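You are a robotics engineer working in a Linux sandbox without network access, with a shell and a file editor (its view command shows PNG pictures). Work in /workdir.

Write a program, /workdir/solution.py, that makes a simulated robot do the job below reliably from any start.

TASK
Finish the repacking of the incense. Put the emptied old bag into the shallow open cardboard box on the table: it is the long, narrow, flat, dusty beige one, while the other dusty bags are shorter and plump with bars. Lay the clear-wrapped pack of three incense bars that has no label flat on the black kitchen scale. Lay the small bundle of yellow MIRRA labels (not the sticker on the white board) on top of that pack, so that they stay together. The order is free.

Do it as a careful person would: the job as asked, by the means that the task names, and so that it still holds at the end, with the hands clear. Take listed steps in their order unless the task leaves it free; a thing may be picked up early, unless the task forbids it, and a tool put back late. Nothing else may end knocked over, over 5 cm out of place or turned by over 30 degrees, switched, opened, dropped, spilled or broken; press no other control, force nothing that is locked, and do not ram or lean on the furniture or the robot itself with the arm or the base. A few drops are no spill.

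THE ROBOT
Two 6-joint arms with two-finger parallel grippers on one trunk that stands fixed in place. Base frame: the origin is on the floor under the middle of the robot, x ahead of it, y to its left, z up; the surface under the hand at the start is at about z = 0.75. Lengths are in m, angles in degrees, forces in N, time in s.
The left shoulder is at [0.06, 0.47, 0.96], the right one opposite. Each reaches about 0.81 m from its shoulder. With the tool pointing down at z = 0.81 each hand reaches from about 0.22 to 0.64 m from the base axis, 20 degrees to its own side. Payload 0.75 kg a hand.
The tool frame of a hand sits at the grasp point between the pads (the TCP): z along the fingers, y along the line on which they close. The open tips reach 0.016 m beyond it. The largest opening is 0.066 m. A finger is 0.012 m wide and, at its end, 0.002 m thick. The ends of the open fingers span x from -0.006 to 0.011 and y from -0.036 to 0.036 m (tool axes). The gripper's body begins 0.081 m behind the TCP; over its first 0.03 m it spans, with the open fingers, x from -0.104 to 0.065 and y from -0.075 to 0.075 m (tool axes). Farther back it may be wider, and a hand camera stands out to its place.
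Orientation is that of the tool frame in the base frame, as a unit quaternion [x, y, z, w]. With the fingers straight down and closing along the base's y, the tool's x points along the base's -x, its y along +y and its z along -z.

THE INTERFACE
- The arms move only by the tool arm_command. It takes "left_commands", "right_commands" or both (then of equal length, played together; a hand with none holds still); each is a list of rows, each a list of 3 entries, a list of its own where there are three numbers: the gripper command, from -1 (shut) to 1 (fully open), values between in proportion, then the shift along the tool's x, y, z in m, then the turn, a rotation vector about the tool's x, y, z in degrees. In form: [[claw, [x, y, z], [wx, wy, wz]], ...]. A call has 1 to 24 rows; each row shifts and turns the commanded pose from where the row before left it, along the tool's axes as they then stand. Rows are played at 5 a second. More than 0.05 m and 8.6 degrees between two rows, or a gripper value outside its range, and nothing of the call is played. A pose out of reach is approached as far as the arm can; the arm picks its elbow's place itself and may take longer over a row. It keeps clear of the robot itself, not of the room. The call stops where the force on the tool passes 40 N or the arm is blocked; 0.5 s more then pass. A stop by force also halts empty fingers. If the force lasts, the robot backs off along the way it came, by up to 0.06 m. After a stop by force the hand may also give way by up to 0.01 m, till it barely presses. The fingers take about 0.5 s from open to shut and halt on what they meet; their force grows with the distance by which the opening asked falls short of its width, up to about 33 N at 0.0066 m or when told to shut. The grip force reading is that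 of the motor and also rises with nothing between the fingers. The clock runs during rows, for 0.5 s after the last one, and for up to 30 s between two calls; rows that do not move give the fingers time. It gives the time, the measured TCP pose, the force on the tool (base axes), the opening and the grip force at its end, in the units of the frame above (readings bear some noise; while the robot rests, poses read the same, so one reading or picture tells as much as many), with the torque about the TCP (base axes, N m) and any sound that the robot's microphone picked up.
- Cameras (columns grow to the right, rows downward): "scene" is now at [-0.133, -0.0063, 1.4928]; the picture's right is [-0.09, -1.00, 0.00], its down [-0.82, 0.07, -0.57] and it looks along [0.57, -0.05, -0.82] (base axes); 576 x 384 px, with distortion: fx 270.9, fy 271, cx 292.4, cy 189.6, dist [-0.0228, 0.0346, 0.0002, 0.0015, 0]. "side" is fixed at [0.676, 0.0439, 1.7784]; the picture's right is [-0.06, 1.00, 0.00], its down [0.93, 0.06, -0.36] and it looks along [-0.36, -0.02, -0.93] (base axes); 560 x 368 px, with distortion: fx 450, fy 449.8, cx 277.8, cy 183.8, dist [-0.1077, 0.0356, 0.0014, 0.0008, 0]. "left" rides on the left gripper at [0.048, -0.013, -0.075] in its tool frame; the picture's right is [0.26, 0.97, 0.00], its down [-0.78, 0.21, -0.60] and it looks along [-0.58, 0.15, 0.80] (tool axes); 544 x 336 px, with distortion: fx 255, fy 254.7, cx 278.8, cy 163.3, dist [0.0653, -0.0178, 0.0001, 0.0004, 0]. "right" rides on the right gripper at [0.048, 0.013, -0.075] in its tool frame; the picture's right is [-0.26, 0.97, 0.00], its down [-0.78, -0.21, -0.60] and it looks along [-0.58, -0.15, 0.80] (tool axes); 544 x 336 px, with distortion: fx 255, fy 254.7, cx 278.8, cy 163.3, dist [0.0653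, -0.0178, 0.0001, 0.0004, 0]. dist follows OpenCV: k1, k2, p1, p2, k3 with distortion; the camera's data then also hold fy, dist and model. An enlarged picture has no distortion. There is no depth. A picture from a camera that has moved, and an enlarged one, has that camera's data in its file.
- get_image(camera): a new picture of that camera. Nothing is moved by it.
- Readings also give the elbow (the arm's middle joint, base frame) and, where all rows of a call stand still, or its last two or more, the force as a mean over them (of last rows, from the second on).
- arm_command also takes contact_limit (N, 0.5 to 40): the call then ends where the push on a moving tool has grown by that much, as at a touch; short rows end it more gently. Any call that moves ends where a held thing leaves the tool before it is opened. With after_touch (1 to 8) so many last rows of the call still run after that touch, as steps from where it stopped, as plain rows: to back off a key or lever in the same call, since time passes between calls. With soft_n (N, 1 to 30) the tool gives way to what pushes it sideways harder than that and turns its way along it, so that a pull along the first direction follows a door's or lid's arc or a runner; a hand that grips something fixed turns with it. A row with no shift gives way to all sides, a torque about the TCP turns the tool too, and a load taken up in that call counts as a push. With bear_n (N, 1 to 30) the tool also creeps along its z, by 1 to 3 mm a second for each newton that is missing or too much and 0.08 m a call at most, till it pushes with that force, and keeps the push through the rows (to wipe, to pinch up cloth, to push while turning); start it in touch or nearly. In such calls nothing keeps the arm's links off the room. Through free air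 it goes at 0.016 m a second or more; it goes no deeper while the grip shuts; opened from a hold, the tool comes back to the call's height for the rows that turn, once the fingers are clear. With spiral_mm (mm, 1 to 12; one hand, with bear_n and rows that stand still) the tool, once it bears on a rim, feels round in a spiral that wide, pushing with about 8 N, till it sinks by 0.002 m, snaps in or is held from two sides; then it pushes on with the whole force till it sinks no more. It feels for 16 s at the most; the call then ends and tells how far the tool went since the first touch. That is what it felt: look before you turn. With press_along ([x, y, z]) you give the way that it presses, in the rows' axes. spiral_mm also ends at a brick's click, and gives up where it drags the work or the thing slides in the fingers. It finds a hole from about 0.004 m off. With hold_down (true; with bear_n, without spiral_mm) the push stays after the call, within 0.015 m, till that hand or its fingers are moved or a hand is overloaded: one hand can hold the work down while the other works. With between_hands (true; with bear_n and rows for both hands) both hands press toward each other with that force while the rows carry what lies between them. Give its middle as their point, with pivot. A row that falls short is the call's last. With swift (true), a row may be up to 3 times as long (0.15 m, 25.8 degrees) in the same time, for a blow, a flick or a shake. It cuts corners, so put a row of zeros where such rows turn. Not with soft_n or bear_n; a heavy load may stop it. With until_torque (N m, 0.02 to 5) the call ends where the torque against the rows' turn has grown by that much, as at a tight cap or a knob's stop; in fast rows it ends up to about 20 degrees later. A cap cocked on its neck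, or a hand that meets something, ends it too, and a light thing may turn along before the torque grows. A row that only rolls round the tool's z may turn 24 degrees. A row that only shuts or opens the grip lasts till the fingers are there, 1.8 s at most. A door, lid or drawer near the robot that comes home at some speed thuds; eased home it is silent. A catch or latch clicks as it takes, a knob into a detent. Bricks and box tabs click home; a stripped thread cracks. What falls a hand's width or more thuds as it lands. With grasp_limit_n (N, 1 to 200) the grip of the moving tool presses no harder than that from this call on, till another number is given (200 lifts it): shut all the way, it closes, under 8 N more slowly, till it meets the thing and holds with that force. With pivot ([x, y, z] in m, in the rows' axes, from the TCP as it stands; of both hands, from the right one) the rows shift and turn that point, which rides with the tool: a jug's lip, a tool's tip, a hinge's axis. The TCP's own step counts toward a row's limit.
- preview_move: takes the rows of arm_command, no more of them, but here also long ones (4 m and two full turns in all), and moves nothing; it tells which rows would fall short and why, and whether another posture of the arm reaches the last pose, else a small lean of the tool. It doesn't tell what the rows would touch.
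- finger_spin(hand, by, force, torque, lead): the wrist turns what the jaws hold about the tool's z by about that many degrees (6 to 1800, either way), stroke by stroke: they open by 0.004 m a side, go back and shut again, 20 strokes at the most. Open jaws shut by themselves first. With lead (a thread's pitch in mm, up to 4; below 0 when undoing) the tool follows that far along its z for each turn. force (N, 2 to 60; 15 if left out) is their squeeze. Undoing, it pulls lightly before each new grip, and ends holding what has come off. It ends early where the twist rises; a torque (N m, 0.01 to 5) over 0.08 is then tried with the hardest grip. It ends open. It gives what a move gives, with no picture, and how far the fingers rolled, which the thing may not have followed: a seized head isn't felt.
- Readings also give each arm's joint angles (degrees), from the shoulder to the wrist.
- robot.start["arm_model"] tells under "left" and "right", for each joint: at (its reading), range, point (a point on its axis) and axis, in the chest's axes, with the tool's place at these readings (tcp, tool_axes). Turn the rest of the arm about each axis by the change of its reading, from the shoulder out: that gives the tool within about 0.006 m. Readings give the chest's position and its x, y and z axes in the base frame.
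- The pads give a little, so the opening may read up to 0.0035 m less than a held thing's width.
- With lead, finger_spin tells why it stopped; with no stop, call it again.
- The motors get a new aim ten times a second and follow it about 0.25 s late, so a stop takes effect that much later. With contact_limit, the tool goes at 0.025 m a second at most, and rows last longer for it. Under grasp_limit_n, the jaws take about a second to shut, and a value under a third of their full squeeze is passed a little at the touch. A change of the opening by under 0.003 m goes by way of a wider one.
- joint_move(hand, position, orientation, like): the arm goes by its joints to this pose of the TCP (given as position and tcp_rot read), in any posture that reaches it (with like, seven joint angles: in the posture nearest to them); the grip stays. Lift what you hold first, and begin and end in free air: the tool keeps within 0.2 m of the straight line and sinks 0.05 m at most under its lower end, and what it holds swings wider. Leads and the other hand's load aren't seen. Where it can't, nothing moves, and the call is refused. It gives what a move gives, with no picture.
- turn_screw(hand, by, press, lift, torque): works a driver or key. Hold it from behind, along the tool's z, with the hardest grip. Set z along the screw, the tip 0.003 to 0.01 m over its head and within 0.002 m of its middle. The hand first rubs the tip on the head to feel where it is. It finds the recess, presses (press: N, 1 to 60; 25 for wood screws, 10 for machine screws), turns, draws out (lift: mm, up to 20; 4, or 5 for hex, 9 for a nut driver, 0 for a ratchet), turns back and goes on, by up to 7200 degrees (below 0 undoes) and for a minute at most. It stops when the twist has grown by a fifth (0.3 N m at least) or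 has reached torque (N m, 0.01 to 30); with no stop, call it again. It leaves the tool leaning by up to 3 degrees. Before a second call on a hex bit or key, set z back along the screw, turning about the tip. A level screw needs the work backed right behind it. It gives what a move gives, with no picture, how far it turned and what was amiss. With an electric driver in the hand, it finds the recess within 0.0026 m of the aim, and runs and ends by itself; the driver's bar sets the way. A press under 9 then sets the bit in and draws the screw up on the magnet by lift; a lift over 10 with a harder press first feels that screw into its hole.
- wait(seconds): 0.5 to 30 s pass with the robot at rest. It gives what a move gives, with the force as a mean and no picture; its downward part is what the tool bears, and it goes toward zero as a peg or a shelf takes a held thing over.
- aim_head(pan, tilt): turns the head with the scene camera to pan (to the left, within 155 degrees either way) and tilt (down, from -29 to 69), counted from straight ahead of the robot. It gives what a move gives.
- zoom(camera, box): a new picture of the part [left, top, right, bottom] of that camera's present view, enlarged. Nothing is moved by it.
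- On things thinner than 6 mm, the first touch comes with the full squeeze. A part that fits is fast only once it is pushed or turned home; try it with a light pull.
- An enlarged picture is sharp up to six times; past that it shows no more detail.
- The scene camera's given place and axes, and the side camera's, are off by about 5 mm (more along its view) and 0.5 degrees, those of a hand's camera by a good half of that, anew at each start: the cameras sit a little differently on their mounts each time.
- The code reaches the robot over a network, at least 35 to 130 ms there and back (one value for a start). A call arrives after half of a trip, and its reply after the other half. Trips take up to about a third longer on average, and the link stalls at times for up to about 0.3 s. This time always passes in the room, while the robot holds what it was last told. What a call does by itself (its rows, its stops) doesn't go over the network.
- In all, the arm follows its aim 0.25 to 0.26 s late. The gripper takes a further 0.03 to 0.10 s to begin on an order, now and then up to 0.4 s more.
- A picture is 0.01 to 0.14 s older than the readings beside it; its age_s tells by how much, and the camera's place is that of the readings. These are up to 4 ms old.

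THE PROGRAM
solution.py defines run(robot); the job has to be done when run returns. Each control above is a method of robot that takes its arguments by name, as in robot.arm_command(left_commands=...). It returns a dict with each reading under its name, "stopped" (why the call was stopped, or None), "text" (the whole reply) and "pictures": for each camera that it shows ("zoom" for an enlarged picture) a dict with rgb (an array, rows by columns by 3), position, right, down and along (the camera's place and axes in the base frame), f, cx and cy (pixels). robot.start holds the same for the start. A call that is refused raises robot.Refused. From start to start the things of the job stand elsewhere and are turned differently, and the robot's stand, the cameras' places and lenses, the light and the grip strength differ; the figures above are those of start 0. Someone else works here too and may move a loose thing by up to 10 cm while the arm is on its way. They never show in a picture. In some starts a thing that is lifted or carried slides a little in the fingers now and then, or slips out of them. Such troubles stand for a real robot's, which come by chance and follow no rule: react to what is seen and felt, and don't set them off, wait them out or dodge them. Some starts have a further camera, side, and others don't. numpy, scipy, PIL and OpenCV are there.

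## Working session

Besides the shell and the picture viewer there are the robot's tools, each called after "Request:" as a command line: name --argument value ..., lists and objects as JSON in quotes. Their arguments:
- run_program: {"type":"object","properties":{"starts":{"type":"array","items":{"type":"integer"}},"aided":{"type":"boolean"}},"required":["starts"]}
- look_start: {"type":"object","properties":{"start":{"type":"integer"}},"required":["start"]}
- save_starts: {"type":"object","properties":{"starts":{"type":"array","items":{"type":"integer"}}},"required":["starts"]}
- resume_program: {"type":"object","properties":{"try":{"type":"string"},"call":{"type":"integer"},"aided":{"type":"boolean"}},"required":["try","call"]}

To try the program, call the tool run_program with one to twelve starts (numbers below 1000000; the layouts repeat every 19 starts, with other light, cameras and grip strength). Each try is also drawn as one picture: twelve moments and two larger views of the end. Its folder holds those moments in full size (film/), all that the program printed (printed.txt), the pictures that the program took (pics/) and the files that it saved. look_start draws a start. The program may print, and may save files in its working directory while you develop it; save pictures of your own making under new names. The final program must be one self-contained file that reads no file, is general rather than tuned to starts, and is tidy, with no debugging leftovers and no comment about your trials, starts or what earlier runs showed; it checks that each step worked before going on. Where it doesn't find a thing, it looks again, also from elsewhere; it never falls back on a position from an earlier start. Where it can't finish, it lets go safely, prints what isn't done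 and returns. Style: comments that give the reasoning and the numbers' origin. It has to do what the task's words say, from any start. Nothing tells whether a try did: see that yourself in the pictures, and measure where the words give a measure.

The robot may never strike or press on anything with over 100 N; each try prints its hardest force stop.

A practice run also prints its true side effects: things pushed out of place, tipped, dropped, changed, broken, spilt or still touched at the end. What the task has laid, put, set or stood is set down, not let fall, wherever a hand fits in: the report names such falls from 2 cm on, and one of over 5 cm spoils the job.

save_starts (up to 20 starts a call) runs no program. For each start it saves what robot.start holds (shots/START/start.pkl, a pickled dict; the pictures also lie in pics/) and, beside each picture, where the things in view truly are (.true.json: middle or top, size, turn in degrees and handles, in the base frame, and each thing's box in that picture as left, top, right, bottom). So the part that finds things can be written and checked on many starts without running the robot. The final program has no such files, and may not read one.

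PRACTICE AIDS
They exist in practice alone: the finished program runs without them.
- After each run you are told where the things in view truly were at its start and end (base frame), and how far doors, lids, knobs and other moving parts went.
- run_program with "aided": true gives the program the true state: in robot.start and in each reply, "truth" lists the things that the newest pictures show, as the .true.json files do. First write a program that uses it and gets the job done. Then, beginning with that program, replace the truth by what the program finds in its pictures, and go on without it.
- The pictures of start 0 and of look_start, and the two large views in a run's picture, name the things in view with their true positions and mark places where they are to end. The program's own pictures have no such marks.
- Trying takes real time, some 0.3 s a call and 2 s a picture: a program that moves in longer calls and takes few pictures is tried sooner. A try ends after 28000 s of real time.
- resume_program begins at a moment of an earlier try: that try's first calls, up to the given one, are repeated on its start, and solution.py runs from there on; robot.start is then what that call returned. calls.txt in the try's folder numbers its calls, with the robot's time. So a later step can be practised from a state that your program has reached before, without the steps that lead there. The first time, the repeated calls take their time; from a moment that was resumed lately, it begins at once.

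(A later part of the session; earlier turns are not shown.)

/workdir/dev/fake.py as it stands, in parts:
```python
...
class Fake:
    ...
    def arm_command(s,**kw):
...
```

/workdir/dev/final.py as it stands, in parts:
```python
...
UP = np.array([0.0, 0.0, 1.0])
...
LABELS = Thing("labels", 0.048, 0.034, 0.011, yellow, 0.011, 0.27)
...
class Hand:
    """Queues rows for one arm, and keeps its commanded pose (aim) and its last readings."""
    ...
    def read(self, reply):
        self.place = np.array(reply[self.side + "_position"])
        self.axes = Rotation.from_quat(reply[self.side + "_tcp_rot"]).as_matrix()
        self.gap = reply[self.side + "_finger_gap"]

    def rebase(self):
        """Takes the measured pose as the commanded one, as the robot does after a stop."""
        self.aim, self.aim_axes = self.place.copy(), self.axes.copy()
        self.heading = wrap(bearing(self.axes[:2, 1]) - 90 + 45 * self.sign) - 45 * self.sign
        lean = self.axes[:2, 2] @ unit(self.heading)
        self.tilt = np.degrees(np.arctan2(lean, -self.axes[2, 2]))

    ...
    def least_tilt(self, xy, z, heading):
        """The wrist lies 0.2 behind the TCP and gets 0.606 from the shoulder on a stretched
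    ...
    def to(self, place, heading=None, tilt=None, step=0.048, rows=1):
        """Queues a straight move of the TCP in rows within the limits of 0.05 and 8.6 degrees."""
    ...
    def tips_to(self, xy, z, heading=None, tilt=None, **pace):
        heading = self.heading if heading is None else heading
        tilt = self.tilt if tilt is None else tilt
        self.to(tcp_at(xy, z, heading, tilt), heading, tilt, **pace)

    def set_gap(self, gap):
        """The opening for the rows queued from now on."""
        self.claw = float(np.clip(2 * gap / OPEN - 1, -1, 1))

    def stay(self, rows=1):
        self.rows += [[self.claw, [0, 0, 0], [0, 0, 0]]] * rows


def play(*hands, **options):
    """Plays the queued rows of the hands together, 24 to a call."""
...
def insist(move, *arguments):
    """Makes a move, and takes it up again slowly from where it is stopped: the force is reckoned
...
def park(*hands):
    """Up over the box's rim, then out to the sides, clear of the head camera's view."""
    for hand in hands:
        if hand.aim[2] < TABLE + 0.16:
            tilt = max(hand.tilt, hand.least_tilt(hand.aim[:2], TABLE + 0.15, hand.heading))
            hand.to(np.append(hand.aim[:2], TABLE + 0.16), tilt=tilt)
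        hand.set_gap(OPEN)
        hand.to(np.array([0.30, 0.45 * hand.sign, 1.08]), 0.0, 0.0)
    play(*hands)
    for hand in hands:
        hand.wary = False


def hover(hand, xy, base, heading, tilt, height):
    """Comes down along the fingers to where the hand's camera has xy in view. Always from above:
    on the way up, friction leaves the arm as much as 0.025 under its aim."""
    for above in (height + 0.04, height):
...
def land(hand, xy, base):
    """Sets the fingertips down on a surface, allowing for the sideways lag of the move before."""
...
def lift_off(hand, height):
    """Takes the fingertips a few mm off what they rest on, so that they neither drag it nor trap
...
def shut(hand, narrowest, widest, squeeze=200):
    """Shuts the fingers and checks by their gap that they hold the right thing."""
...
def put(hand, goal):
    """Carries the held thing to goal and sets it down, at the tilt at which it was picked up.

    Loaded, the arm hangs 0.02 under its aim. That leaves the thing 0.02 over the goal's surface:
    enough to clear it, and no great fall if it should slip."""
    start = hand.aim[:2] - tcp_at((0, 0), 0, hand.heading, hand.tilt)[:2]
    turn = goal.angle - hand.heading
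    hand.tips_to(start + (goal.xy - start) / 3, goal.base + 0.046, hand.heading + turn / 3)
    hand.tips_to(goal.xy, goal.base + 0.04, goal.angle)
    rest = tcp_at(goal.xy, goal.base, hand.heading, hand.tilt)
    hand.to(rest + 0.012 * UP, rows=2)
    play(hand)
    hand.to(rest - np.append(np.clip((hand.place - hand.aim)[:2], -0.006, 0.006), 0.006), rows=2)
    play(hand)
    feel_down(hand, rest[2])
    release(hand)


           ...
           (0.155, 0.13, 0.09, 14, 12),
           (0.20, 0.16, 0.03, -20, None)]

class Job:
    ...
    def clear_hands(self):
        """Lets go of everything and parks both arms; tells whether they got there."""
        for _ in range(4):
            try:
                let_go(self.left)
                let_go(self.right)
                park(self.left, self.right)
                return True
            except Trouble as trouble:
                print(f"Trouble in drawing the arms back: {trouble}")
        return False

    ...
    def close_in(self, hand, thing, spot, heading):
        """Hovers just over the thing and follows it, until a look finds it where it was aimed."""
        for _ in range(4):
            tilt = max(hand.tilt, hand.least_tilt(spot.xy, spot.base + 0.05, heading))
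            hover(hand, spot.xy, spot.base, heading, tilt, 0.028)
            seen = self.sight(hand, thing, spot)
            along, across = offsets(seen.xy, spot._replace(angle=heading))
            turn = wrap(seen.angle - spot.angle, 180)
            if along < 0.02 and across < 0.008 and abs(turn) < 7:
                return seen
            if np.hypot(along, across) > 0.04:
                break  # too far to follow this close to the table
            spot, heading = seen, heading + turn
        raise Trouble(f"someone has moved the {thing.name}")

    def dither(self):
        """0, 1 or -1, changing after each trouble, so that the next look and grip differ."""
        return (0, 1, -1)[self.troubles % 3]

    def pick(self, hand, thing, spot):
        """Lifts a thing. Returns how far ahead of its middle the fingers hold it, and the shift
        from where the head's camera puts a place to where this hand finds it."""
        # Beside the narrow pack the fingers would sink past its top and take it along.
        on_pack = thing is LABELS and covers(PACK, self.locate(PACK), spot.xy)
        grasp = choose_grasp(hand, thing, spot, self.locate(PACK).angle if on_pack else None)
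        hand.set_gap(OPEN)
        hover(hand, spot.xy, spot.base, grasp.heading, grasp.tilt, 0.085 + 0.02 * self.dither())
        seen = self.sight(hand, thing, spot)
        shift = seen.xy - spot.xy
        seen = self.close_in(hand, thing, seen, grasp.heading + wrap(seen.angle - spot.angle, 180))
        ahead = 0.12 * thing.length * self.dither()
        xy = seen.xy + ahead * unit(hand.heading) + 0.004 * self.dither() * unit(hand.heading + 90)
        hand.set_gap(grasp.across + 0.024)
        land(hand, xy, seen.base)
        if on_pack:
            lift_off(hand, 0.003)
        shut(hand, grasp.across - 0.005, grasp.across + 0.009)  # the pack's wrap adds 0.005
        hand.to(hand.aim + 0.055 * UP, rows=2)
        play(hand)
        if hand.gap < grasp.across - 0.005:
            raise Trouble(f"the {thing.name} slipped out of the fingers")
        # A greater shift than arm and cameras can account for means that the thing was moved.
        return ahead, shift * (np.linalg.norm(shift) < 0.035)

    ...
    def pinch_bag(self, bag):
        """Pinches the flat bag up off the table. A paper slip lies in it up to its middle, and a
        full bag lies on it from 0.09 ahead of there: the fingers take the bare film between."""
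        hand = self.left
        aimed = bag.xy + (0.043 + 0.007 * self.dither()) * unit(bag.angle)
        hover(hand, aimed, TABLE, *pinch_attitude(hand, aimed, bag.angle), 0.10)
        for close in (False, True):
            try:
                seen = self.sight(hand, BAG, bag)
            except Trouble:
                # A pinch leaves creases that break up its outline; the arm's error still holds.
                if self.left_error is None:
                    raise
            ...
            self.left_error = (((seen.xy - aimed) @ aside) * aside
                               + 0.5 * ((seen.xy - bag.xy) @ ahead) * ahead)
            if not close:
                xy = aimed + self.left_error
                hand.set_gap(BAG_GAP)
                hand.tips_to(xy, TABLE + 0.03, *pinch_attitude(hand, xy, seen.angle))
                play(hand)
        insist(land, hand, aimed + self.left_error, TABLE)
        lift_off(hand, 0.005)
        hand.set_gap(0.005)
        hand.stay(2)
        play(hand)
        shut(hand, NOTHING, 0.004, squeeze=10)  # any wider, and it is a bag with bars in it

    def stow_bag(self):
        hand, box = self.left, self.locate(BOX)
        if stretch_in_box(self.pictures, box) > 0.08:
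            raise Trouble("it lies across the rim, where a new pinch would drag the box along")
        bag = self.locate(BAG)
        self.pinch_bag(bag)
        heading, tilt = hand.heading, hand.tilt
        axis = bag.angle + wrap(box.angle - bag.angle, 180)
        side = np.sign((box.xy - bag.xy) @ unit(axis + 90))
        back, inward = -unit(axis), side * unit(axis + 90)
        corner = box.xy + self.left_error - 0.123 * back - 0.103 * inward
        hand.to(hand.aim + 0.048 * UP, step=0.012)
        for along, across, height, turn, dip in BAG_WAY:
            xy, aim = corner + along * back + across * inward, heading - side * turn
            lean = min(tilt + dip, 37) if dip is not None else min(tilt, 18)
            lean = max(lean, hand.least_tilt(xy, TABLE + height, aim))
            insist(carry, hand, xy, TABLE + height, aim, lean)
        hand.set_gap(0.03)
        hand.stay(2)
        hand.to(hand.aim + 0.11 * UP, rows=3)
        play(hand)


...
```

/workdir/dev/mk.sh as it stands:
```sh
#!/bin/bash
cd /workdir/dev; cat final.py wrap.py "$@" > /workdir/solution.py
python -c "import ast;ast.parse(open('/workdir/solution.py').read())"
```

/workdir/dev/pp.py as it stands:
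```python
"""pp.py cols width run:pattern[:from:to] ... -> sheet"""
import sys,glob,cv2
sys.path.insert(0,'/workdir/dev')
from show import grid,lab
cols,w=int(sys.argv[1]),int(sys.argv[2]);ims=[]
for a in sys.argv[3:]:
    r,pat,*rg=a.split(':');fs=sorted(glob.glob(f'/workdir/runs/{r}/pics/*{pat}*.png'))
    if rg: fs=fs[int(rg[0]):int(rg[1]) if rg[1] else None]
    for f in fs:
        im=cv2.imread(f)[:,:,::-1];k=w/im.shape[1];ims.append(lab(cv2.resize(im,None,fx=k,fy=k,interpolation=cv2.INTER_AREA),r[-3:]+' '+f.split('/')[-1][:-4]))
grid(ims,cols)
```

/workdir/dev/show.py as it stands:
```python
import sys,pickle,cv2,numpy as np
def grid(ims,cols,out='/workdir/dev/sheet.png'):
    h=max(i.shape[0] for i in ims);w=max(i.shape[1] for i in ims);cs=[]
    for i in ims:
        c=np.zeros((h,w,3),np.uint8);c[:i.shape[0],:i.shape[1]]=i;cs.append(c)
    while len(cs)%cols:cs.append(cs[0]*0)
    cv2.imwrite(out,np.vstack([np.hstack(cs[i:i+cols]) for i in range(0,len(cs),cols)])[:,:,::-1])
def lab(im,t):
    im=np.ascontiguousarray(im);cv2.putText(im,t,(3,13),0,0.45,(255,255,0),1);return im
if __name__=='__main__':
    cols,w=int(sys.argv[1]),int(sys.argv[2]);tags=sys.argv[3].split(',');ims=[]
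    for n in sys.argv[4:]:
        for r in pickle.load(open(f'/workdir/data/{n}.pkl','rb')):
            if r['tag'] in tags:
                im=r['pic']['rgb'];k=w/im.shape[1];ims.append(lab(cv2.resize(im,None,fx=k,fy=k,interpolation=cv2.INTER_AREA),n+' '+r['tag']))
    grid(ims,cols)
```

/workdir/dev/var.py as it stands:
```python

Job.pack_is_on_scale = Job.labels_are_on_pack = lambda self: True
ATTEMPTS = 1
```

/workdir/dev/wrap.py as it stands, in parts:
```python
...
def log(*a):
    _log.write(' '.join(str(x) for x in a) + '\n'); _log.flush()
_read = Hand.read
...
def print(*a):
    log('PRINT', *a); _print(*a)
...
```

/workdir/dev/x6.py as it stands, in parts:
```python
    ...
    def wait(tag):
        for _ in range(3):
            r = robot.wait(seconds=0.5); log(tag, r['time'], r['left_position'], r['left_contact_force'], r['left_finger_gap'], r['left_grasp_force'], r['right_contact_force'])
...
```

```bash
cd /workdir; python - <<'E'
s=open('dev/final.py').read()
def rep(a,b):
    global s
    assert s.count(a)==1,a
    s=s.replace(a,b)
rep('''            if along < 0.02 and across < 0.008 and abs(turn) < 7:
''','''            if along < 0.02 and across < 0.008 and abs(turn) < (12 if thing is LABELS else 7):
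''')
rep('''    turn = goal.angle - hand.heading
    hand.tips_to(start + (goal.xy - start) / 3, goal.base + 0.046, hand.heading + turn / 3)
''','''    # Turn early, as far as the reach allows: nearer to the shoulder a leaning hand comes into
    # line with the forearm, and the wrist would have to flip over.
    via = start + (goal.xy - start) / 4
    headings = np.linspace(goal.angle, hand.heading, 5)[:-1]
    heading = next((heading for heading in headings
                    if hand.least_tilt(via, goal.base + 0.046, heading) <= hand.tilt), headings[-1])
    hand.tips_to(via, goal.base + 0.046, heading)
''')
rep('''    play(*hands)
    for hand in hands:
        hand.wary = False
''','''    play(*hands)
    for hand in hands:
        if hand.wary:
            # After a stop the commanded pose is known only to 0.02; this move names it outright.
            hand.read(hand.robot.joint_move(hand=hand.side, position=hand.aim.tolist(),
                                            orientation=[0, 1, 0, 0], like=hand.joints))
            hand.wary = False
''')
rep('''        self.gap = reply[self.side + "_finger_gap"]
''','''        self.gap, self.joints = reply[self.side + "_finger_gap"], reply[self.side + "_joint angles"]
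''')
rep('''            except Trouble as trouble:
                print(f"Trouble in drawing''','''            except (Trouble, self.left.robot.Refused) as trouble:
                print(f"Trouble in drawing''')
rep("        land(hand, xy, seen.base)\n","        insist(land, hand, xy, seen.base)\n")
rep("        shut(hand, grasp.across - 0.005, grasp.across + 0.009)","        insist(shut, hand, grasp.across - 0.005, grasp.across + 0.009)")
rep("(0.043 + 0.007 * self.dither())","(0.05 + 0.005 * self.dither())")
rep('''        hand = self.left
        aimed =''','''        hand, first = self.left, self.left_error is None
        aimed =''')
rep("lift_off(hand, 0.005)\n","lift_off(hand, 0.005 if first else 0.003)\n")
rep("(0.20, 0.16, 0.03, -20, None)]","(0.215, 0.175, 0.04, -20, None)]")
rep("else min(tilt, 18)","else 12")
rep('''        hand.set_gap(0.03)
        hand.stay(2)
''','''        hand.to(hand.aim - 0.03 * UP, step=0.01)
        hand.stay()
        hand.set_gap(0.03)
        hand.stay(3)
''')
open('dev/final.py','w').write(s)
E
dev/mk.sh var.py
```

```text
(no output)
```

Request:
run_program --starts '[205,110,111,149,129,120,126,131]' --aided true

```text
start 205: the program ran to its end; ended at 41 s after 33 calls; force stops 0; side effects: bag pino bar2 was pushed out of place; bag pino bar1 was pushed out of place; picture: runs/047_start205/film.png
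truly, at the start (base frame, m): empty dusty bag middle [0.554, 0.116, 0.756]; order box top [0.456, 0.272, 0.756], turned -92.0 degrees; unlabelled incense pack middle [0.454, -0.057, 0.756], turned -38.0 degrees; kitchen scale pan top [0.518, -0.25, 0.768], turned -90.0 degrees; bundle of mirra labels middle [0.638, -0.105, 0.755], turned -2.0 degrees; kitchen scale tare button middle [0.414, -0.305, 0.769], slid to -0.0 (shut 0.0, open 0.002); open order box middle [0.456, 0.272, 0.787], turned -92.0 degrees; label slip middle [0.529, 0.115, 0.751], its own corners [[0.505, 0.124, 0.751], [0.506, 0.103, 0.751], [0.554, 0.107, 0.751], [0.552, 0.127, 0.751]], 100% lying open; kitchen scale middle [0.5, -0.25, 0.759], turned -90.0 degrees; packing tape roll middle [0.437, -0.421, 0.774], turned -90.0 degrees
truly, at the end (base frame, m): empty dusty bag middle [0.39, 0.32, 0.776]; order box top [0.431, 0.288, 0.756], turned -89.0 degrees; unlabelled incense pack middle [0.454, -0.057, 0.756], turned -38.0 degrees; kitchen scale pan top [0.518, -0.25, 0.768], turned -90.0 degrees; bundle of mirra labels middle [0.638, -0.105, 0.755], turned -2.0 degrees; packing tape roll middle [0.437, -0.421, 0.774], turned -90.0 degrees; new cellophane bag middle [0.448, 0.48, 0.755]; sealed bundle of cellophane bags middle [0.454, 0.471, 0.752], its own corners [[0.344, 0.568, 0.753], [0.312, 0.506, 0.753], [0.564, 0.375, 0.752], [0.597, 0.437, 0.753]], 100% lying open; kitchen scale tare button middle [0.414, -0.305, 0.769], slid to -0.0 (shut 0.0, open 0.002); open order box middle [0.431, 0.288, 0.787], turned -89.0 degrees; crumpled empty bag middle [0.448, 0.602, 0.762]; dusty pino bag middle [0.47, 0.279, 0.782]; label slip middle [0.421, 0.265, 0.766], its own corners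 [[0.446, 0.261, 0.759], [0.44, 0.249, 0.775], [0.396, 0.268, 0.773], [0.402, 0.281, 0.757]], 82% lying open; pino incense bar middle [0.464, 0.275, 0.778], turned -123.0 degrees; crumpled empty bag middle [0.509, 0.532, 0.757]; pino incense bar middle [0.495, 0.269, 0.795], turned -122.0 degrees
truly, parts that move: kitchen scale tare button slides from 0 (shut) to 2 (open) mm: -0 at the start, -0 to -0 on the way, -0 at the end
Not done: putting the empty bag into the box.

start 110: the program ran to its end; ended at 42 s after 33 calls; force stops 0; side effects: bag pino bar2 was pushed out of place; picture: runs/047_start110/film.png
truly, at the start (base frame, m): empty dusty bag middle [0.554, 0.117, 0.756]; order box top [0.456, 0.272, 0.756], turned -92.0 degrees; unlabelled incense pack middle [0.454, -0.057, 0.756], turned -38.0 degrees; kitchen scale pan top [0.518, -0.25, 0.768], turned -90.0 degrees; bundle of mirra labels middle [0.638, -0.105, 0.755], turned -2.0 degrees; open order box middle [0.456, 0.272, 0.787], turned -92.0 degrees; kitchen scale tare button middle [0.414, -0.305, 0.769], slid to -0.0 (shut 0.0, open 0.002); label slip middle [0.529, 0.115, 0.751], its own corners [[0.505, 0.124, 0.751], [0.506, 0.103, 0.751], [0.554, 0.107, 0.751], [0.552, 0.128, 0.751]], 100% lying open; kitchen scale middle [0.5, -0.25, 0.759], turned -90.0 degrees; packing tape roll middle [0.437, -0.421, 0.774], turned -90.0 degrees; sealed bundle of cellophane bags middle [0.454, 0.471, 0.752], its own corners [[0.344, 0.568, 0.753], [0.311, 0.506, 0.753], [0.564, 0.375, 0.752], [0.597, 0.437, 0.753]], 100% lying open; new cellophane bag middle [0.449, 0.477, 0.755]; crumpled empty bag middle [0.509, 0.532, 0.757]; pino incense bar middle [0.74,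 0.105, 0.756], turned -82.0 degrees
truly, at the end (base frame, m): empty dusty bag middle [0.378, 0.339, 0.777]; order box top [0.446, 0.284, 0.756], turned -90.0 degrees; unlabelled incense pack middle [0.454, -0.057, 0.756], turned -38.0 degrees; kitchen scale pan top [0.518, -0.25, 0.768], turned -90.0 degrees; bundle of mirra labels middle [0.638, -0.105, 0.755], turned -2.0 degrees; packing tape roll middle [0.437, -0.421, 0.774], turned -90.0 degrees; label slip middle [0.388, 0.345, 0.759], its own corners [[0.41, 0.359, 0.76], [0.413, 0.338, 0.76], [0.366, 0.331, 0.759], [0.362, 0.352, 0.758]], 100% lying open; new cellophane bag middle [0.449, 0.477, 0.755]; sealed bundle of cellophane bags middle [0.454, 0.471, 0.752], its own corners [[0.344, 0.568, 0.753], [0.311, 0.506, 0.753], [0.564, 0.375, 0.752], [0.597, 0.437, 0.753]], 100% lying open; kitchen scale tare button middle [0.414, -0.305, 0.769], slid to -0.0 (shut 0.0, open 0.002); crumpled empty bag middle [0.448, 0.603, 0.762]; open order box middle [0.446, 0.283, 0.787], turned -90.0 degrees; crumpled empty bag middle [0.509, 0.532, 0.757]; dusty pino bag middle [0.495, 0.288, 0.766]; pino incense bar middle [0.498, 0.285, 0.763], turned 48.0 degrees; new cellophane bag middle [0.488, -0.625, 0.75]
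truly, parts that move: kitchen scale tare button slides from 0 (shut) to 2 (open) mm: -0 at the start, -0 to -0 on the way, -0 at the end
All three steps are done.

start 111: the program ran to its end; ended at 50 s after 34 calls; force stops 0; side effects: none; picture: runs/047_start111/film.png
truly, at the start (base frame, m): empty dusty bag middle [0.554, 0.067, 0.756]; order box top [0.468, 0.226, 0.756], turned -89.0 degrees; unlabelled incense pack middle [0.438, -0.093, 0.756], turned -106.0 degrees; kitchen scale pan top [0.518, -0.3, 0.768], turned -90.0 degrees; bundle of mirra labels middle [0.63, -0.118, 0.755], turned -166.0 degrees; open order box middle [0.468, 0.226, 0.787], turned -89.0 degrees; label slip middle [0.529, 0.065, 0.751], its own corners [[0.505, 0.074, 0.751], [0.506, 0.053, 0.751], [0.554, 0.057, 0.751], [0.552, 0.078, 0.751]], 100% lying open; kitchen scale tare button middle [0.414, -0.355, 0.769], slid to -0.0 (shut 0.0, open 0.002); kitchen scale middle [0.5, -0.3, 0.759], turned -90.0 degrees; sealed bundle of cellophane bags middle [0.454, 0.421, 0.752], its own corners [[0.344, 0.518, 0.753], [0.311, 0.456, 0.753], [0.564, 0.325, 0.752], [0.597, 0.387, 0.753]], 100% lying open; new cellophane bag middle [0.449, 0.427, 0.755]
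truly, at the end (base frame, m): empty dusty bag middle [0.39, 0.259, 0.777]; order box top [0.462, 0.237, 0.757], turned -85.0 degrees; unlabelled incense pack middle [0.438, -0.093, 0.756], turned -106.0 degrees; kitchen scale pan top [0.518, -0.3, 0.768], turned -90.0 degrees; bundle of mirra labels middle [0.63, -0.118, 0.755], turned -166.0 degrees; packing tape roll middle [0.437, -0.471, 0.774], turned -90.0 degrees; kitchen scale tare button middle [0.414, -0.355, 0.769], slid to -0.0 (shut 0.0, open 0.002); new cellophane bag middle [0.445, 0.433, 0.755]; sealed bundle of cellophane bags middle [0.454, 0.421, 0.752], its own corners [[0.344, 0.518, 0.753], [0.311, 0.456, 0.753], [0.564, 0.325, 0.752], [0.596, 0.387, 0.753]], 100% lying open; crumpled empty bag middle [0.448, 0.553, 0.762]; crumpled empty bag middle [0.508, 0.483, 0.756]; kitchen scale middle [0.5, -0.3, 0.759], turned -90.0 degrees; open order box middle [0.462, 0.236, 0.788], turned -85.0 degrees; label slip middle [0.426, 0.219, 0.766], its own corners [[0.451, 0.219, 0.757], [0.448, 0.208, 0.774], [0.402, 0.22, 0.775], [0.404, 0.231, 0.758]], 70% lying open; pino incense bar middle [0.486, 0.227, 0.763], turned 42.0 degrees; dusty pino bag middle [0.482, 0.217, 0.764]
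truly, parts that move: kitchen scale tare button slides from 0 (shut) to 2 (open) mm: -0 at the start, -0 to -0 on the way, -0 at the end
All three steps are done.

start 149: the program ran to its end; ended at 43 s after 33 calls; force stops 0; side effects: none; picture: runs/047_start149/film.png
truly, at the start (base frame, m): empty dusty bag middle [0.554, 0.067, 0.756]; order box top [0.468, 0.226, 0.756], turned -89.0 degrees; unlabelled incense pack middle [0.438, -0.093, 0.756], turned -106.0 degrees; kitchen scale pan top [0.518, -0.3, 0.768], turned -90.0 degrees; bundle of mirra labels middle [0.63, -0.118, 0.755], turned -166.0 degrees; tape strip middle [0.3, 0.086, 0.75], turned -96.0 degrees; open order box middle [0.468, 0.226, 0.787], turned -89.0 degrees; kitchen scale tare button middle [0.414, -0.355, 0.769], slid to -0.0 (shut 0.0, open 0.002); kitchen scale middle [0.5, -0.3, 0.759], turned -90.0 degrees; label slip middle [0.529, 0.065, 0.751], its own corners [[0.505, 0.074, 0.751], [0.506, 0.053, 0.751], [0.554, 0.057, 0.751], [0.552, 0.078, 0.751]], 100% lying open; packing tape roll middle [0.437, -0.471, 0.774], turned -90.0 degrees; sealed bundle of cellophane bags middle [0.454, 0.421, 0.752], its own corners [[0.344, 0.518, 0.753], [0.311, 0.456, 0.753], [0.564, 0.325, 0.752], [0.597, 0.387, 0.753]], 100% lying open; new cellophane bag middle [0.449, 0.427, 0.755]
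truly, at the end (base frame, m): empty dusty bag middle [0.405, 0.243, 0.776]; order box top [0.461, 0.239, 0.757], turned -85.0 degrees; unlabelled incense pack middle [0.438, -0.093, 0.756], turned -106.0 degrees; kitchen scale pan top [0.518, -0.3, 0.768], turned -90.0 degrees; bundle of mirra labels middle [0.63, -0.118, 0.755], turned -166.0 degrees; packing tape roll middle [0.437, -0.471, 0.774], turned -90.0 degrees; kitchen scale tare button middle [0.414, -0.355, 0.769], slid to -0.0 (shut 0.0, open 0.002); new cellophane bag middle [0.442, 0.437, 0.755]; sealed bundle of cellophane bags middle [0.454, 0.422, 0.752], its own corners [[0.344, 0.518, 0.753], [0.311, 0.456, 0.753], [0.564, 0.325, 0.752], [0.596, 0.387, 0.753]], 100% lying open; crumpled empty bag middle [0.448, 0.553, 0.762]; crumpled empty bag middle [0.504, 0.483, 0.756]; open order box middle [0.461, 0.239, 0.788], turned -85.0 degrees; kitchen scale middle [0.5, -0.3, 0.759], turned -90.0 degrees; pino incense bar middle [0.483, 0.234, 0.763], turned 42.0 degrees; dusty pino bag middle [0.482, 0.221, 0.765]; label slip middle [0.453, 0.186, 0.767], its own corners [[0.476, 0.177, 0.757], [0.472, 0.17, 0.777], [0.431, 0.195, 0.777], [0.435, 0.202, 0.758]], 54% lying open
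truly, parts that move: kitchen scale tare button slides from 0 (shut) to 2 (open) mm: -0 at the start, -0 to -0 on the way, -0 at the end
All three steps are done.

start 129: the program ran to its end; ended at 42 s after 34 calls; force stops 0; side effects: none; picture: runs/047_start129/film.png
truly, at the start (base frame, m): empty dusty bag middle [0.554, 0.117, 0.756]; order box top [0.456, 0.272, 0.756], turned -92.0 degrees; unlabelled incense pack middle [0.454, -0.057, 0.756], turned -38.0 degrees; kitchen scale pan top [0.518, -0.25, 0.768], turned -90.0 degrees; bundle of mirra labels middle [0.638, -0.105, 0.755], turned -2.0 degrees; open order box middle [0.456, 0.272, 0.787], turned -92.0 degrees; tape strip middle [0.3, 0.136, 0.75], turned -96.0 degrees; label slip middle [0.529, 0.115, 0.751], its own corners [[0.505, 0.124, 0.751], [0.506, 0.103, 0.751], [0.554, 0.107, 0.751], [0.552, 0.128, 0.751]], 100% lying open; sealed bundle of cellophane bags middle [0.454, 0.471, 0.752], its own corners [[0.344, 0.568, 0.753], [0.311, 0.506, 0.753], [0.564, 0.375, 0.752], [0.597, 0.437, 0.753]], 100% lying open; kitchen scale tare button middle [0.414, -0.305, 0.769], slid to -0.0 (shut 0.0, open 0.002); new cellophane bag middle [0.449, 0.477, 0.755]; kitchen scale middle [0.5, -0.25, 0.759], turned -90.0 degrees; pino incense bar middle [0.74, 0.105, 0.756], turned -82.0 degrees; crumpled empty bag middle [0.509, 0.532, 0.757]
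truly, at the end (base frame, m): empty dusty bag middle [0.396, 0.3, 0.775]; order box top [0.426, 0.285, 0.756], turned -89.0 degrees; unlabelled incense pack middle [0.454, -0.057, 0.756], turned -38.0 degrees; kitchen scale pan top [0.518, -0.25, 0.768], turned -90.0 degrees; bundle of mirra labels middle [0.638, -0.105, 0.755], turned -2.0 degrees; packing tape roll middle [0.437, -0.421, 0.774], turned -90.0 degrees; new cellophane bag middle [0.449, 0.479, 0.755]; dusty pino bag middle [0.501, 0.299, 0.821]; sealed bundle of cellophane bags middle [0.454, 0.471, 0.752], its own corners [[0.344, 0.568, 0.753], [0.311, 0.506, 0.753], [0.564, 0.375, 0.752], [0.597, 0.437, 0.753]], 100% lying open; kitchen scale tare button middle [0.414, -0.305, 0.769], slid to -0.0 (shut 0.0, open 0.002); open order box middle [0.426, 0.284, 0.787], turned -89.0 degrees; crumpled empty bag middle [0.448, 0.603, 0.762]; crumpled empty bag middle [0.509, 0.532, 0.757]; label slip middle [0.413, 0.221, 0.767], its own corners [[0.426, 0.201, 0.757], [0.429, 0.203, 0.778], [0.4, 0.242, 0.777], [0.398, 0.24, 0.757]], 31% lying open; new cellophane bag middle [0.488, -0.625, 0.75]; kitchen scale middle [0.5, -0.25, 0.759], turned -90.0 degrees
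truly, parts that move: kitchen scale tare button slides from 0 (shut) to 2 (open) mm: -0 at the start, -0 to -0 on the way, -0 at the end
All three steps are done.

start 120: the program ran to its end; ended at 43 s after 33 calls; force stops 5, the hardest at 50 N; side effects: none; picture: runs/047_start120/film.png
truly, at the start (base frame, m): empty dusty bag middle [0.504, 0.066, 0.756]; order box top [0.418, 0.226, 0.756], turned -89.0 degrees; unlabelled incense pack middle [0.384, -0.078, 0.756], turned 66.0 degrees; kitchen scale pan top [0.468, -0.3, 0.768], turned -90.0 degrees; bundle of mirra labels middle [0.561, -0.073, 0.755], turned -55.0 degrees; open order box middle [0.418, 0.226, 0.787], turned -89.0 degrees; label slip middle [0.479, 0.065, 0.751], its own corners [[0.455, 0.074, 0.751], [0.456, 0.053, 0.751], [0.504, 0.057, 0.751], [0.502, 0.077, 0.751]], 100% lying open; kitchen scale tare button middle [0.364, -0.355, 0.769], slid to -0.0 (shut 0.0, open 0.002); kitchen scale middle [0.45, -0.3, 0.759], turned -90.0 degrees; sealed bundle of cellophane bags middle [0.404, 0.421, 0.752], its own corners [[0.294, 0.518, 0.753], [0.262, 0.456, 0.753], [0.514, 0.324, 0.752], [0.547, 0.387, 0.753]], 100% lying open; new cellophane bag middle [0.399, 0.427, 0.755]; packing tape roll middle [0.387, -0.471, 0.774], turned -90.0 degrees; pino incense bar middle [0.69, 0.055, 0.756], turned -82.0 degrees; pino incense bar middle [0.695, 0.039, 0.756], turned -82.0 degrees; dusty pino bag middle [0.705, 0.049, 0.757]
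truly, at the end (base frame, m): empty dusty bag middle [0.504, 0.063, 0.759]; order box top [0.417, 0.228, 0.756], turned -88.0 degrees; unlabelled incense pack middle [0.384, -0.078, 0.756], turned 66.0 degrees; kitchen scale pan top [0.468, -0.3, 0.768], turned -90.0 degrees; bundle of mirra labels middle [0.561, -0.073, 0.755], turned -55.0 degrees; packing tape roll middle [0.387, -0.471, 0.774], turned -90.0 degrees; kitchen scale tare button middle [0.364, -0.355, 0.769], slid to -0.0 (shut 0.0, open 0.002); new cellophane bag middle [0.399, 0.427, 0.755]; sealed bundle of cellophane bags middle [0.404, 0.421, 0.752], its own corners [[0.294, 0.518, 0.753], [0.262, 0.456, 0.753], [0.514, 0.325, 0.752], [0.547, 0.387, 0.753]], 100% lying open; crumpled empty bag middle [0.398, 0.552, 0.762]; crumpled empty bag middle [0.459, 0.482, 0.757]; kitchen scale middle [0.45, -0.3, 0.759], turned -90.0 degrees; open order box middle [0.417, 0.227, 0.787], turned -88.0 degrees; mobile phone middle [0.525, -0.565, 0.754], turned -82.0 degrees; new cellophane bag middle [0.438, -0.675, 0.75]
truly, parts that move: kitchen scale tare button slides from 0 (shut) to 2 (open) mm: -0 at the start, -0 to -0 on the way, -0 at the end
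Trouble in putting the empty bag into the box: stopped in row 2 (left hand): the force on the tool passed its limit at 40 N (the readings are from after the stop); the commanded pose is now the measured one
Trouble in drawing the arms back: stopped in row 1 (left hand): the force on the tool passed its limit at 40 N (the readings are from after the stop); the commanded pose is now the measured one
Not done: putting the empty bag into the box.

start 126: the program ran to its end; ended at 38 s after 32 calls; force stops 0; side effects: bag pino bar2 was pushed out of place; bag pino bar1 was pushed out of place; picture: runs/047_start126/film.png
truly, at the start (base frame, m): empty dusty bag middle [0.554, 0.217, 0.756]; order box top [0.468, 0.376, 0.756], turned -89.0 degrees; unlabelled incense pack middle [0.379, 0.015, 0.756], turned 69.0 degrees; kitchen scale pan top [0.518, -0.15, 0.768], turned -90.0 degrees; bundle of mirra labels middle [0.617, 0.122, 0.755], turned -101.0 degrees; kitchen scale tare button middle [0.414, -0.205, 0.769], slid to -0.0 (shut 0.0, open 0.002); kitchen scale middle [0.5, -0.15, 0.759], turned -90.0 degrees; packing tape roll middle [0.437, -0.321, 0.774], turned -90.0 degrees; open order box middle [0.468, 0.376, 0.787], turned -89.0 degrees; label slip middle [0.529, 0.215, 0.751], its own corners [[0.505, 0.224, 0.751], [0.506, 0.203, 0.751], [0.554, 0.207, 0.751], [0.552, 0.228, 0.751]], 100% lying open
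truly, at the end (base frame, m): empty dusty bag middle [0.374, 0.39, 0.776]; order box top [0.462, 0.383, 0.757], turned -87.0 degrees; unlabelled incense pack middle [0.379, 0.015, 0.756], turned 69.0 degrees; kitchen scale pan top [0.518, -0.15, 0.768], turned -90.0 degrees; bundle of mirra labels middle [0.617, 0.122, 0.755], turned -101.0 degrees; label slip middle [0.359, 0.334, 0.761], its own corners [[0.351, 0.309, 0.764], [0.372, 0.311, 0.767], [0.368, 0.359, 0.759], [0.347, 0.357, 0.757]], 100% lying open; open order box middle [0.462, 0.383, 0.788], turned -87.0 degrees; packing tape roll middle [0.437, -0.321, 0.774], turned -90.0 degrees; pino incense bar middle [0.468, 0.371, 0.763], turned 34.0 degrees; dusty pino bag middle [0.475, 0.373, 0.764]; pino incense bar middle [0.479, 0.383, 0.763], turned 35.0 degrees; new cellophane bag middle [0.448, 0.579, 0.755]; sealed bundle of cellophane bags middle [0.454, 0.571, 0.752], its own corners [[0.344, 0.668, 0.753], [0.311, 0.606, 0.753], [0.564, 0.475, 0.752], [0.597, 0.537, 0.753]], 100% lying open; new cellophane bag middle [0.488, -0.525, 0.75]; tape strip middle [0.3, 0.236, 0.75], turned -96.0 degrees; pino label slip middle [0.5, 0.336, 0.756], its own corners [[0.472, 0.346, 0.756], [0.5, 0.365, 0.757], [0.527, 0.325, 0.756], [0.499, 0.307, 0.755]], 100% lying open
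truly, parts that move: kitchen scale tare button slides from 0 (shut) to 2 (open) mm: -0 at the start, -0 to -0 on the way, -0 at the end
All three steps are done.

start 131: the program ran to its end; ended at 46 s after 34 calls; force stops 6, the hardest at 40 N; side effects: none; picture: runs/047_start131/film.png
truly, at the start (base frame, m): empty dusty bag middle [0.504, 0.067, 0.756]; order box top [0.418, 0.226, 0.756], turned -89.0 degrees; unlabelled incense pack middle [0.373, -0.108, 0.756], turned 0.0 degrees; kitchen scale pan top [0.468, -0.3, 0.768], turned -90.0 degrees; bundle of mirra labels middle [0.626, -0.227, 0.755], turned -9.0 degrees; open order box middle [0.418, 0.226, 0.787], turned -89.0 degrees; label slip middle [0.479, 0.065, 0.751], its own corners [[0.455, 0.074, 0.751], [0.456, 0.053, 0.751], [0.504, 0.057, 0.751], [0.502, 0.078, 0.751]], 100% lying open; kitchen scale tare button middle [0.364, -0.355, 0.769], slid to -0.0 (shut 0.0, open 0.002); kitchen scale middle [0.45, -0.3, 0.759], turned -90.0 degrees; packing tape roll middle [0.387, -0.471, 0.774], turned -90.0 degrees; sealed bundle of cellophane bags middle [0.404, 0.421, 0.752], its own corners [[0.294, 0.518, 0.753], [0.261, 0.456, 0.753], [0.514, 0.325, 0.752], [0.547, 0.387, 0.753]], 100% lying open; new cellophane bag middle [0.399, 0.427, 0.755]; pino incense bar middle [0.69, 0.055, 0.756], turned -82.0 degrees; pino incense bar middle [0.695, 0.04, 0.756], turned -82.0 degrees; dusty pino bag middle [0.705, 0.049, 0.757]
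truly, at the end (base frame, m): empty dusty bag middle [0.499, 0.076, 0.759]; order box top [0.414, 0.231, 0.757], turned -87.0 degrees; unlabelled incense pack middle [0.373, -0.108, 0.756], turned 0.0 degrees; kitchen scale pan top [0.468, -0.3, 0.768], turned -90.0 degrees; bundle of mirra labels middle [0.626, -0.227, 0.755], turned -9.0 degrees; packing tape roll middle [0.387, -0.471, 0.774], turned -90.0 degrees; kitchen scale tare button middle [0.364, -0.355, 0.769], slid to -0.0 (shut 0.0, open 0.002); new cellophane bag middle [0.399, 0.429, 0.755]; sealed bundle of cellophane bags middle [0.404, 0.421, 0.752], its own corners [[0.294, 0.518, 0.753], [0.261, 0.456, 0.753], [0.514, 0.325, 0.752], [0.547, 0.387, 0.753]], 100% lying open; crumpled empty bag middle [0.398, 0.553, 0.762]; crumpled empty bag middle [0.459, 0.482, 0.757]; kitchen scale middle [0.45, -0.3, 0.759], turned -90.0 degrees; open order box middle [0.415, 0.231, 0.787], turned -87.0 degrees; mobile phone middle [0.525, -0.565, 0.754], turned -82.0 degrees; new cellophane bag middle [0.438, -0.675, 0.75]
truly, parts that move: kitchen scale tare button slides from 0 (shut) to 2 (open) mm: -0 at the start, -0 to -0 on the way, -0 at the end
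Trouble in putting the empty bag into the box: stopped in row 2 (left hand): the force on the tool passed its limit at 40 N (the readings are from after the stop); the commanded pose is now the measured one
Trouble in drawing the arms back: stopped in row 1 (left hand): the force on the tool passed its limit at 40 N (the readings are from after the stop); the commanded pose is now the measured one
Not done: putting the empty bag into the box.
```

```bash
cd /workdir; cat runs/011_start51/printed.txt | cut -c1-170 | tail -42; python dev/pp.py 4 400 011_start51:zoom:2:  011_start51:right:2:6; grep -v "^   see" runs/047_start120/log.txt | cut -c1-140 | sed -n 3,22p
```

```text
   stretch 0.012
   stretch 0.012
l t=8.0 p=[0.5111 0.0705 0.8712] err=[-2.9 -1.7  2.6] h=7 a=18 F=[-17.6, 16.7, -0.1] gap=0.066 
   sight empty bag [0.4988 0.0562] 8 0.750 0.31 0.32 0.29
l t=9.2 p=[0.5404 0.0616 0.8024] err=[-2.9 -0.9  3.4] h=8 a=23 F=[-15.8, 14.8, 2.7] gap=0.0541 
   sight empty bag [0.4979 0.0581] 8 0.750 0.34 0.34 0.32
l t=10.8 p=[0.546  0.0614 0.7694] err=[ 0.4 -3.9  9.4] h=8 a=23 F=[-5.9, 4.0, 9.0] gap=0.0534 
l t=11.6 p=[0.5466 0.0606 0.7692] err=[ 1.  -4.7 14.2] h=8 a=23 F=[-0.9, -1.4, 11.2] gap=0.0534 
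   borne at 0.2
l t=13.8 p=[0.5446 0.0627 0.7717] err=[-1.  -2.6  4.5] h=8 a=23 F=[-6.5, 5.3, 4.3] gap=0.0541 
l t=15.7 p=[0.5444 0.0649 0.7738] err=[-1.2 -0.4 -3.9] h=8 a=23 F=[8.5, -9.0, -0.1] gap=0.005 
l t=17.2 p=[0.5438 0.065  0.7728] err=[-1.8 -0.3 -4.9] h=8 a=23 F=[-14.4, 14.4, -0.6] gap=0.002 
l t=18.9 p=[0.5428 0.0658 0.7737] err=[ -9.    4.5 -85.6] h=8 a=29 F=[4.0, -4.0, -0.8] gap=0.002 stopped in row 6 (left hand): the force on 
l t=19.9 p=[0.5428 0.0658 0.7737] err=[ -9.    4.5 -85.6] h=8 a=29 F=[-1.0, 0.1, -0.4] gap=0.002 stopped in row 2 (left hand): the force on 
l t=20.9 p=[0.5428 0.0658 0.7737] err=[ -9.    4.5 -85.6] h=8 a=29 F=[-1.7, 3.2, 0.1] gap=0.002 stopped in row 2 (left hand): the force on t
l t=21.9 p=[0.543  0.0668 0.7739] err=[ -8.8   5.5 -85.4] h=8 a=29 F=[-16.4, 17.1, 0.4] gap=0.002 stopped in row 2 (left hand): the force on
PRINT Trouble in putting the empty bag into the box: stopped in row 2 (left hand): the force on the tool passed its limit at 40 N (the readi
l t=23.0 p=[0.5431 0.0668 0.774 ] err=[0.1 0.  5.1] h=8 a=22 F=[-2.3, 3.4, -0.6] gap=0.002 stopped in row 1 (left hand): the force on the to
l t=25.2 p=[0.5393 0.0685 0.8011] err=[ -3.8   1.7 -17.9] h=8 a=22 F=[11.0, -11.8, -7.4] gap=0.0541 
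PRINT Trouble in drawing the arms back: stopped in row 1 (left hand): the force on the tool passed its limit at 40 N (the readings are from Traceback (most recent call last):
  File "/workdir/dev/pp.py", line 11, in <module>
    grid(ims,cols)
    ~~~~^^^^^^^^^^
  File "/workdir/dev/show.py", line 3, in grid
    h=max(i.shape[0] for i in ims);w=max(i.shape[1] for i in ims);cs=[]
ValueError: max() iterable argument is empty
```

View /workdir/dev/sheet.png

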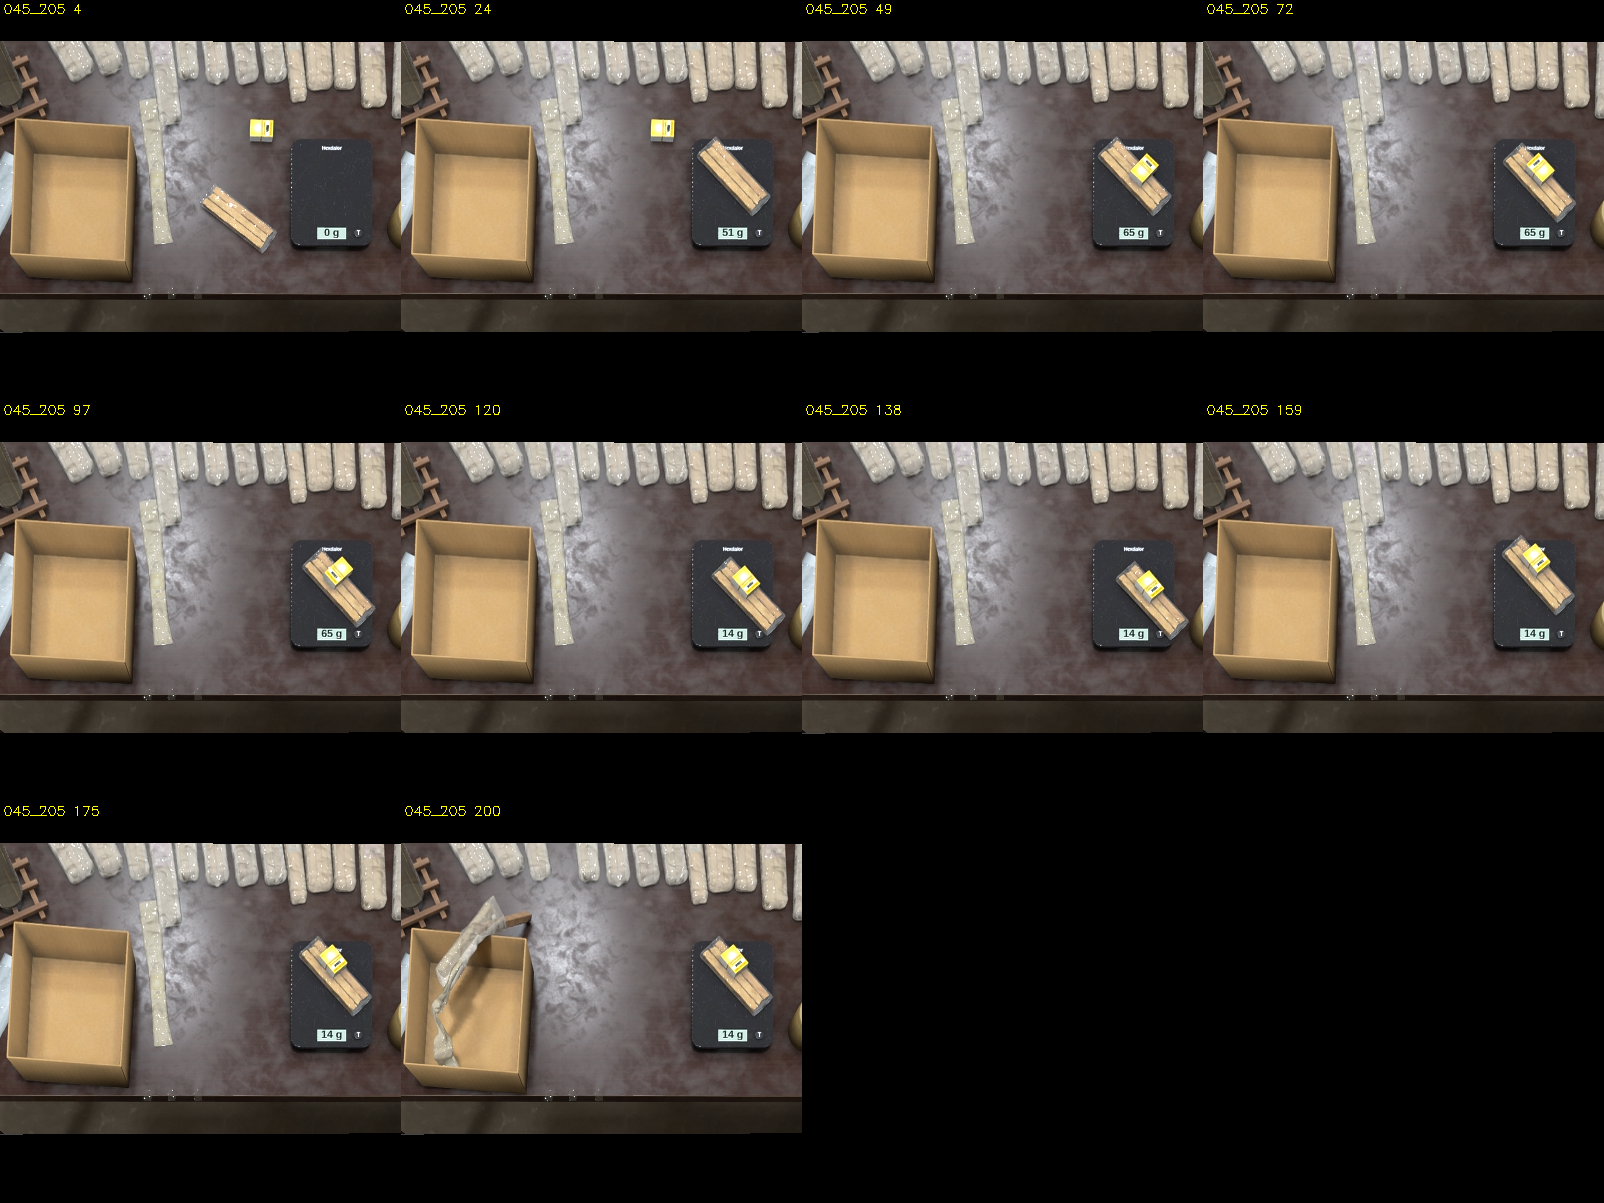

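```bash
cd /workdir; sed -n 10,20p runs/047_start120/calls.txt | tr '\n' ';'; cat > dev/x8.py <<'E'

def run(robot):
    L = Hand(robot, 'left')
    def go(tag, **k):
        r = robot.arm_command(left_commands=L.rows, **k); L.rows = []
        T = {t['name']: t for t in robot.get_image(camera='scene')['truth']}
        e = T.get('empty dusty bag', {})
        log(tag, r['time'], r['left_position'], (1000*(np.array(r['left_position'])-L.aim)).round(0), r['left_contact_force'], r['left_finger_gap'], r['left_grasp_force'], e.get('centre'), e.get('top_z'), (r['stopped'] or '')[:20])
        _read(L, r)
        if r['stopped']: L.rebase()
        return not r['stopped']
    for g in (0.0, 0.001, 0.002, 0.003, 0.004, 0.006):
        L.set_gap(g); L.stay(3); go('gap %.4f' % g)
        L.to(L.aim + 0.04 * UP, step=0.01)
        if go('  up'): break
    for k in range(3):
        L.to(L.aim + [0.005, 0.015, 0.03], step=0.01); go('  on')
    robot.wait(seconds=2); L.stay(); go('held')
E
dev/mk.sh x8.py
```

```text
10 9.2 s arm_command;11 9.3 s get_image;12 10.8 s arm_command;13 11.6 s arm_command;14 13.8 s arm_command;15 15.7 s arm_command;16 17.2 s arm_command;17 18.9 s arm_command;18 19.9 s arm_command;19 20.9 s arm_command;20 21.9 s arm_command;
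```

Request:
resume_program --try "047_start120" --call 16 --aided true

```text
start 120: the program ran to its end; ended at 40 s after 33 calls; force stops 9, the hardest at 40 N; side effects: bag canela bar2 on the floor; picture: runs/048_start120/film.png
truly, at the start (base frame, m): empty dusty bag middle [0.504, 0.066, 0.756]; order box top [0.418, 0.226, 0.756], turned -89.0 degrees; unlabelled incense pack middle [0.384, -0.078, 0.756], turned 66.0 degrees; kitchen scale pan top [0.468, -0.3, 0.768], turned -90.0 degrees; bundle of mirra labels middle [0.561, -0.073, 0.755], turned -55.0 degrees; open order box middle [0.418, 0.226, 0.787], turned -89.0 degrees; label slip middle [0.479, 0.065, 0.751], its own corners [[0.455, 0.074, 0.751], [0.456, 0.053, 0.751], [0.504, 0.057, 0.751], [0.502, 0.077, 0.751]], 100% lying open; kitchen scale tare button middle [0.364, -0.355, 0.769], slid to -0.0 (shut 0.0, open 0.002); kitchen scale middle [0.45, -0.3, 0.759], turned -90.0 degrees; sealed bundle of cellophane bags middle [0.404, 0.421, 0.752], its own corners [[0.294, 0.518, 0.753], [0.262, 0.456, 0.753], [0.514, 0.324, 0.752], [0.547, 0.387, 0.753]], 100% lying open; new cellophane bag middle [0.399, 0.427, 0.755]; packing tape roll middle [0.387, -0.471, 0.774], turned -90.0 degrees; pino incense bar middle [0.69, 0.055, 0.756], turned -82.0 degrees; pino incense bar middle [0.695, 0.039, 0.756], turned -82.0 degrees; dusty pino bag middle [0.705, 0.049, 0.757]
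truly, at the end (base frame, m): empty dusty bag middle [0.507, 0.061, 0.759]; order box top [0.418, 0.226, 0.756], turned -89.0 degrees; unlabelled incense pack middle [0.384, -0.078, 0.756], turned 66.0 degrees; kitchen scale pan top [0.468, -0.3, 0.768], turned -90.0 degrees; bundle of mirra labels middle [0.561, -0.073, 0.755], turned -55.0 degrees; label slip middle [0.481, 0.055, 0.753], its own corners [[0.456, 0.063, 0.752], [0.458, 0.042, 0.753], [0.506, 0.047, 0.753], [0.504, 0.068, 0.752]], 100% lying open; pino incense bar middle [0.667, 0.007, 0.768], turned -55.0 degrees; dusty pino bag middle [0.701, 0.051, 0.759]; pino label slip middle [0.739, 0.058, 0.764], its own corners [[0.714, 0.072, 0.765], [0.718, 0.038, 0.764], [0.765, 0.044, 0.765], [0.761, 0.078, 0.764]], 100% lying open; open order box middle [0.418, 0.226, 0.787], turned -89.0 degrees; pino incense bar middle [0.666, -0.138, 0.767], turned 107.0 degrees; rosa incense bar middle [0.787, 0.014, 0.756], turned -84.0 degrees; canela incense bar middle [0.79, 0.124, 0.757], turned -81.0 degrees; rosa incense bar middle [0.791, 0.0, 0.756], turned -84.0 degrees; dusty rosa bag middle [0.802, 0.008, 0.757]; canela incense bar middle [0.782, -0.045, 0.758], turned -83.0 degrees
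truly, parts that move: kitchen scale tare button slides from 0 (shut) to 2 (open) mm: -0 at the start, -0 to -0 on the way, -0 at the end
```

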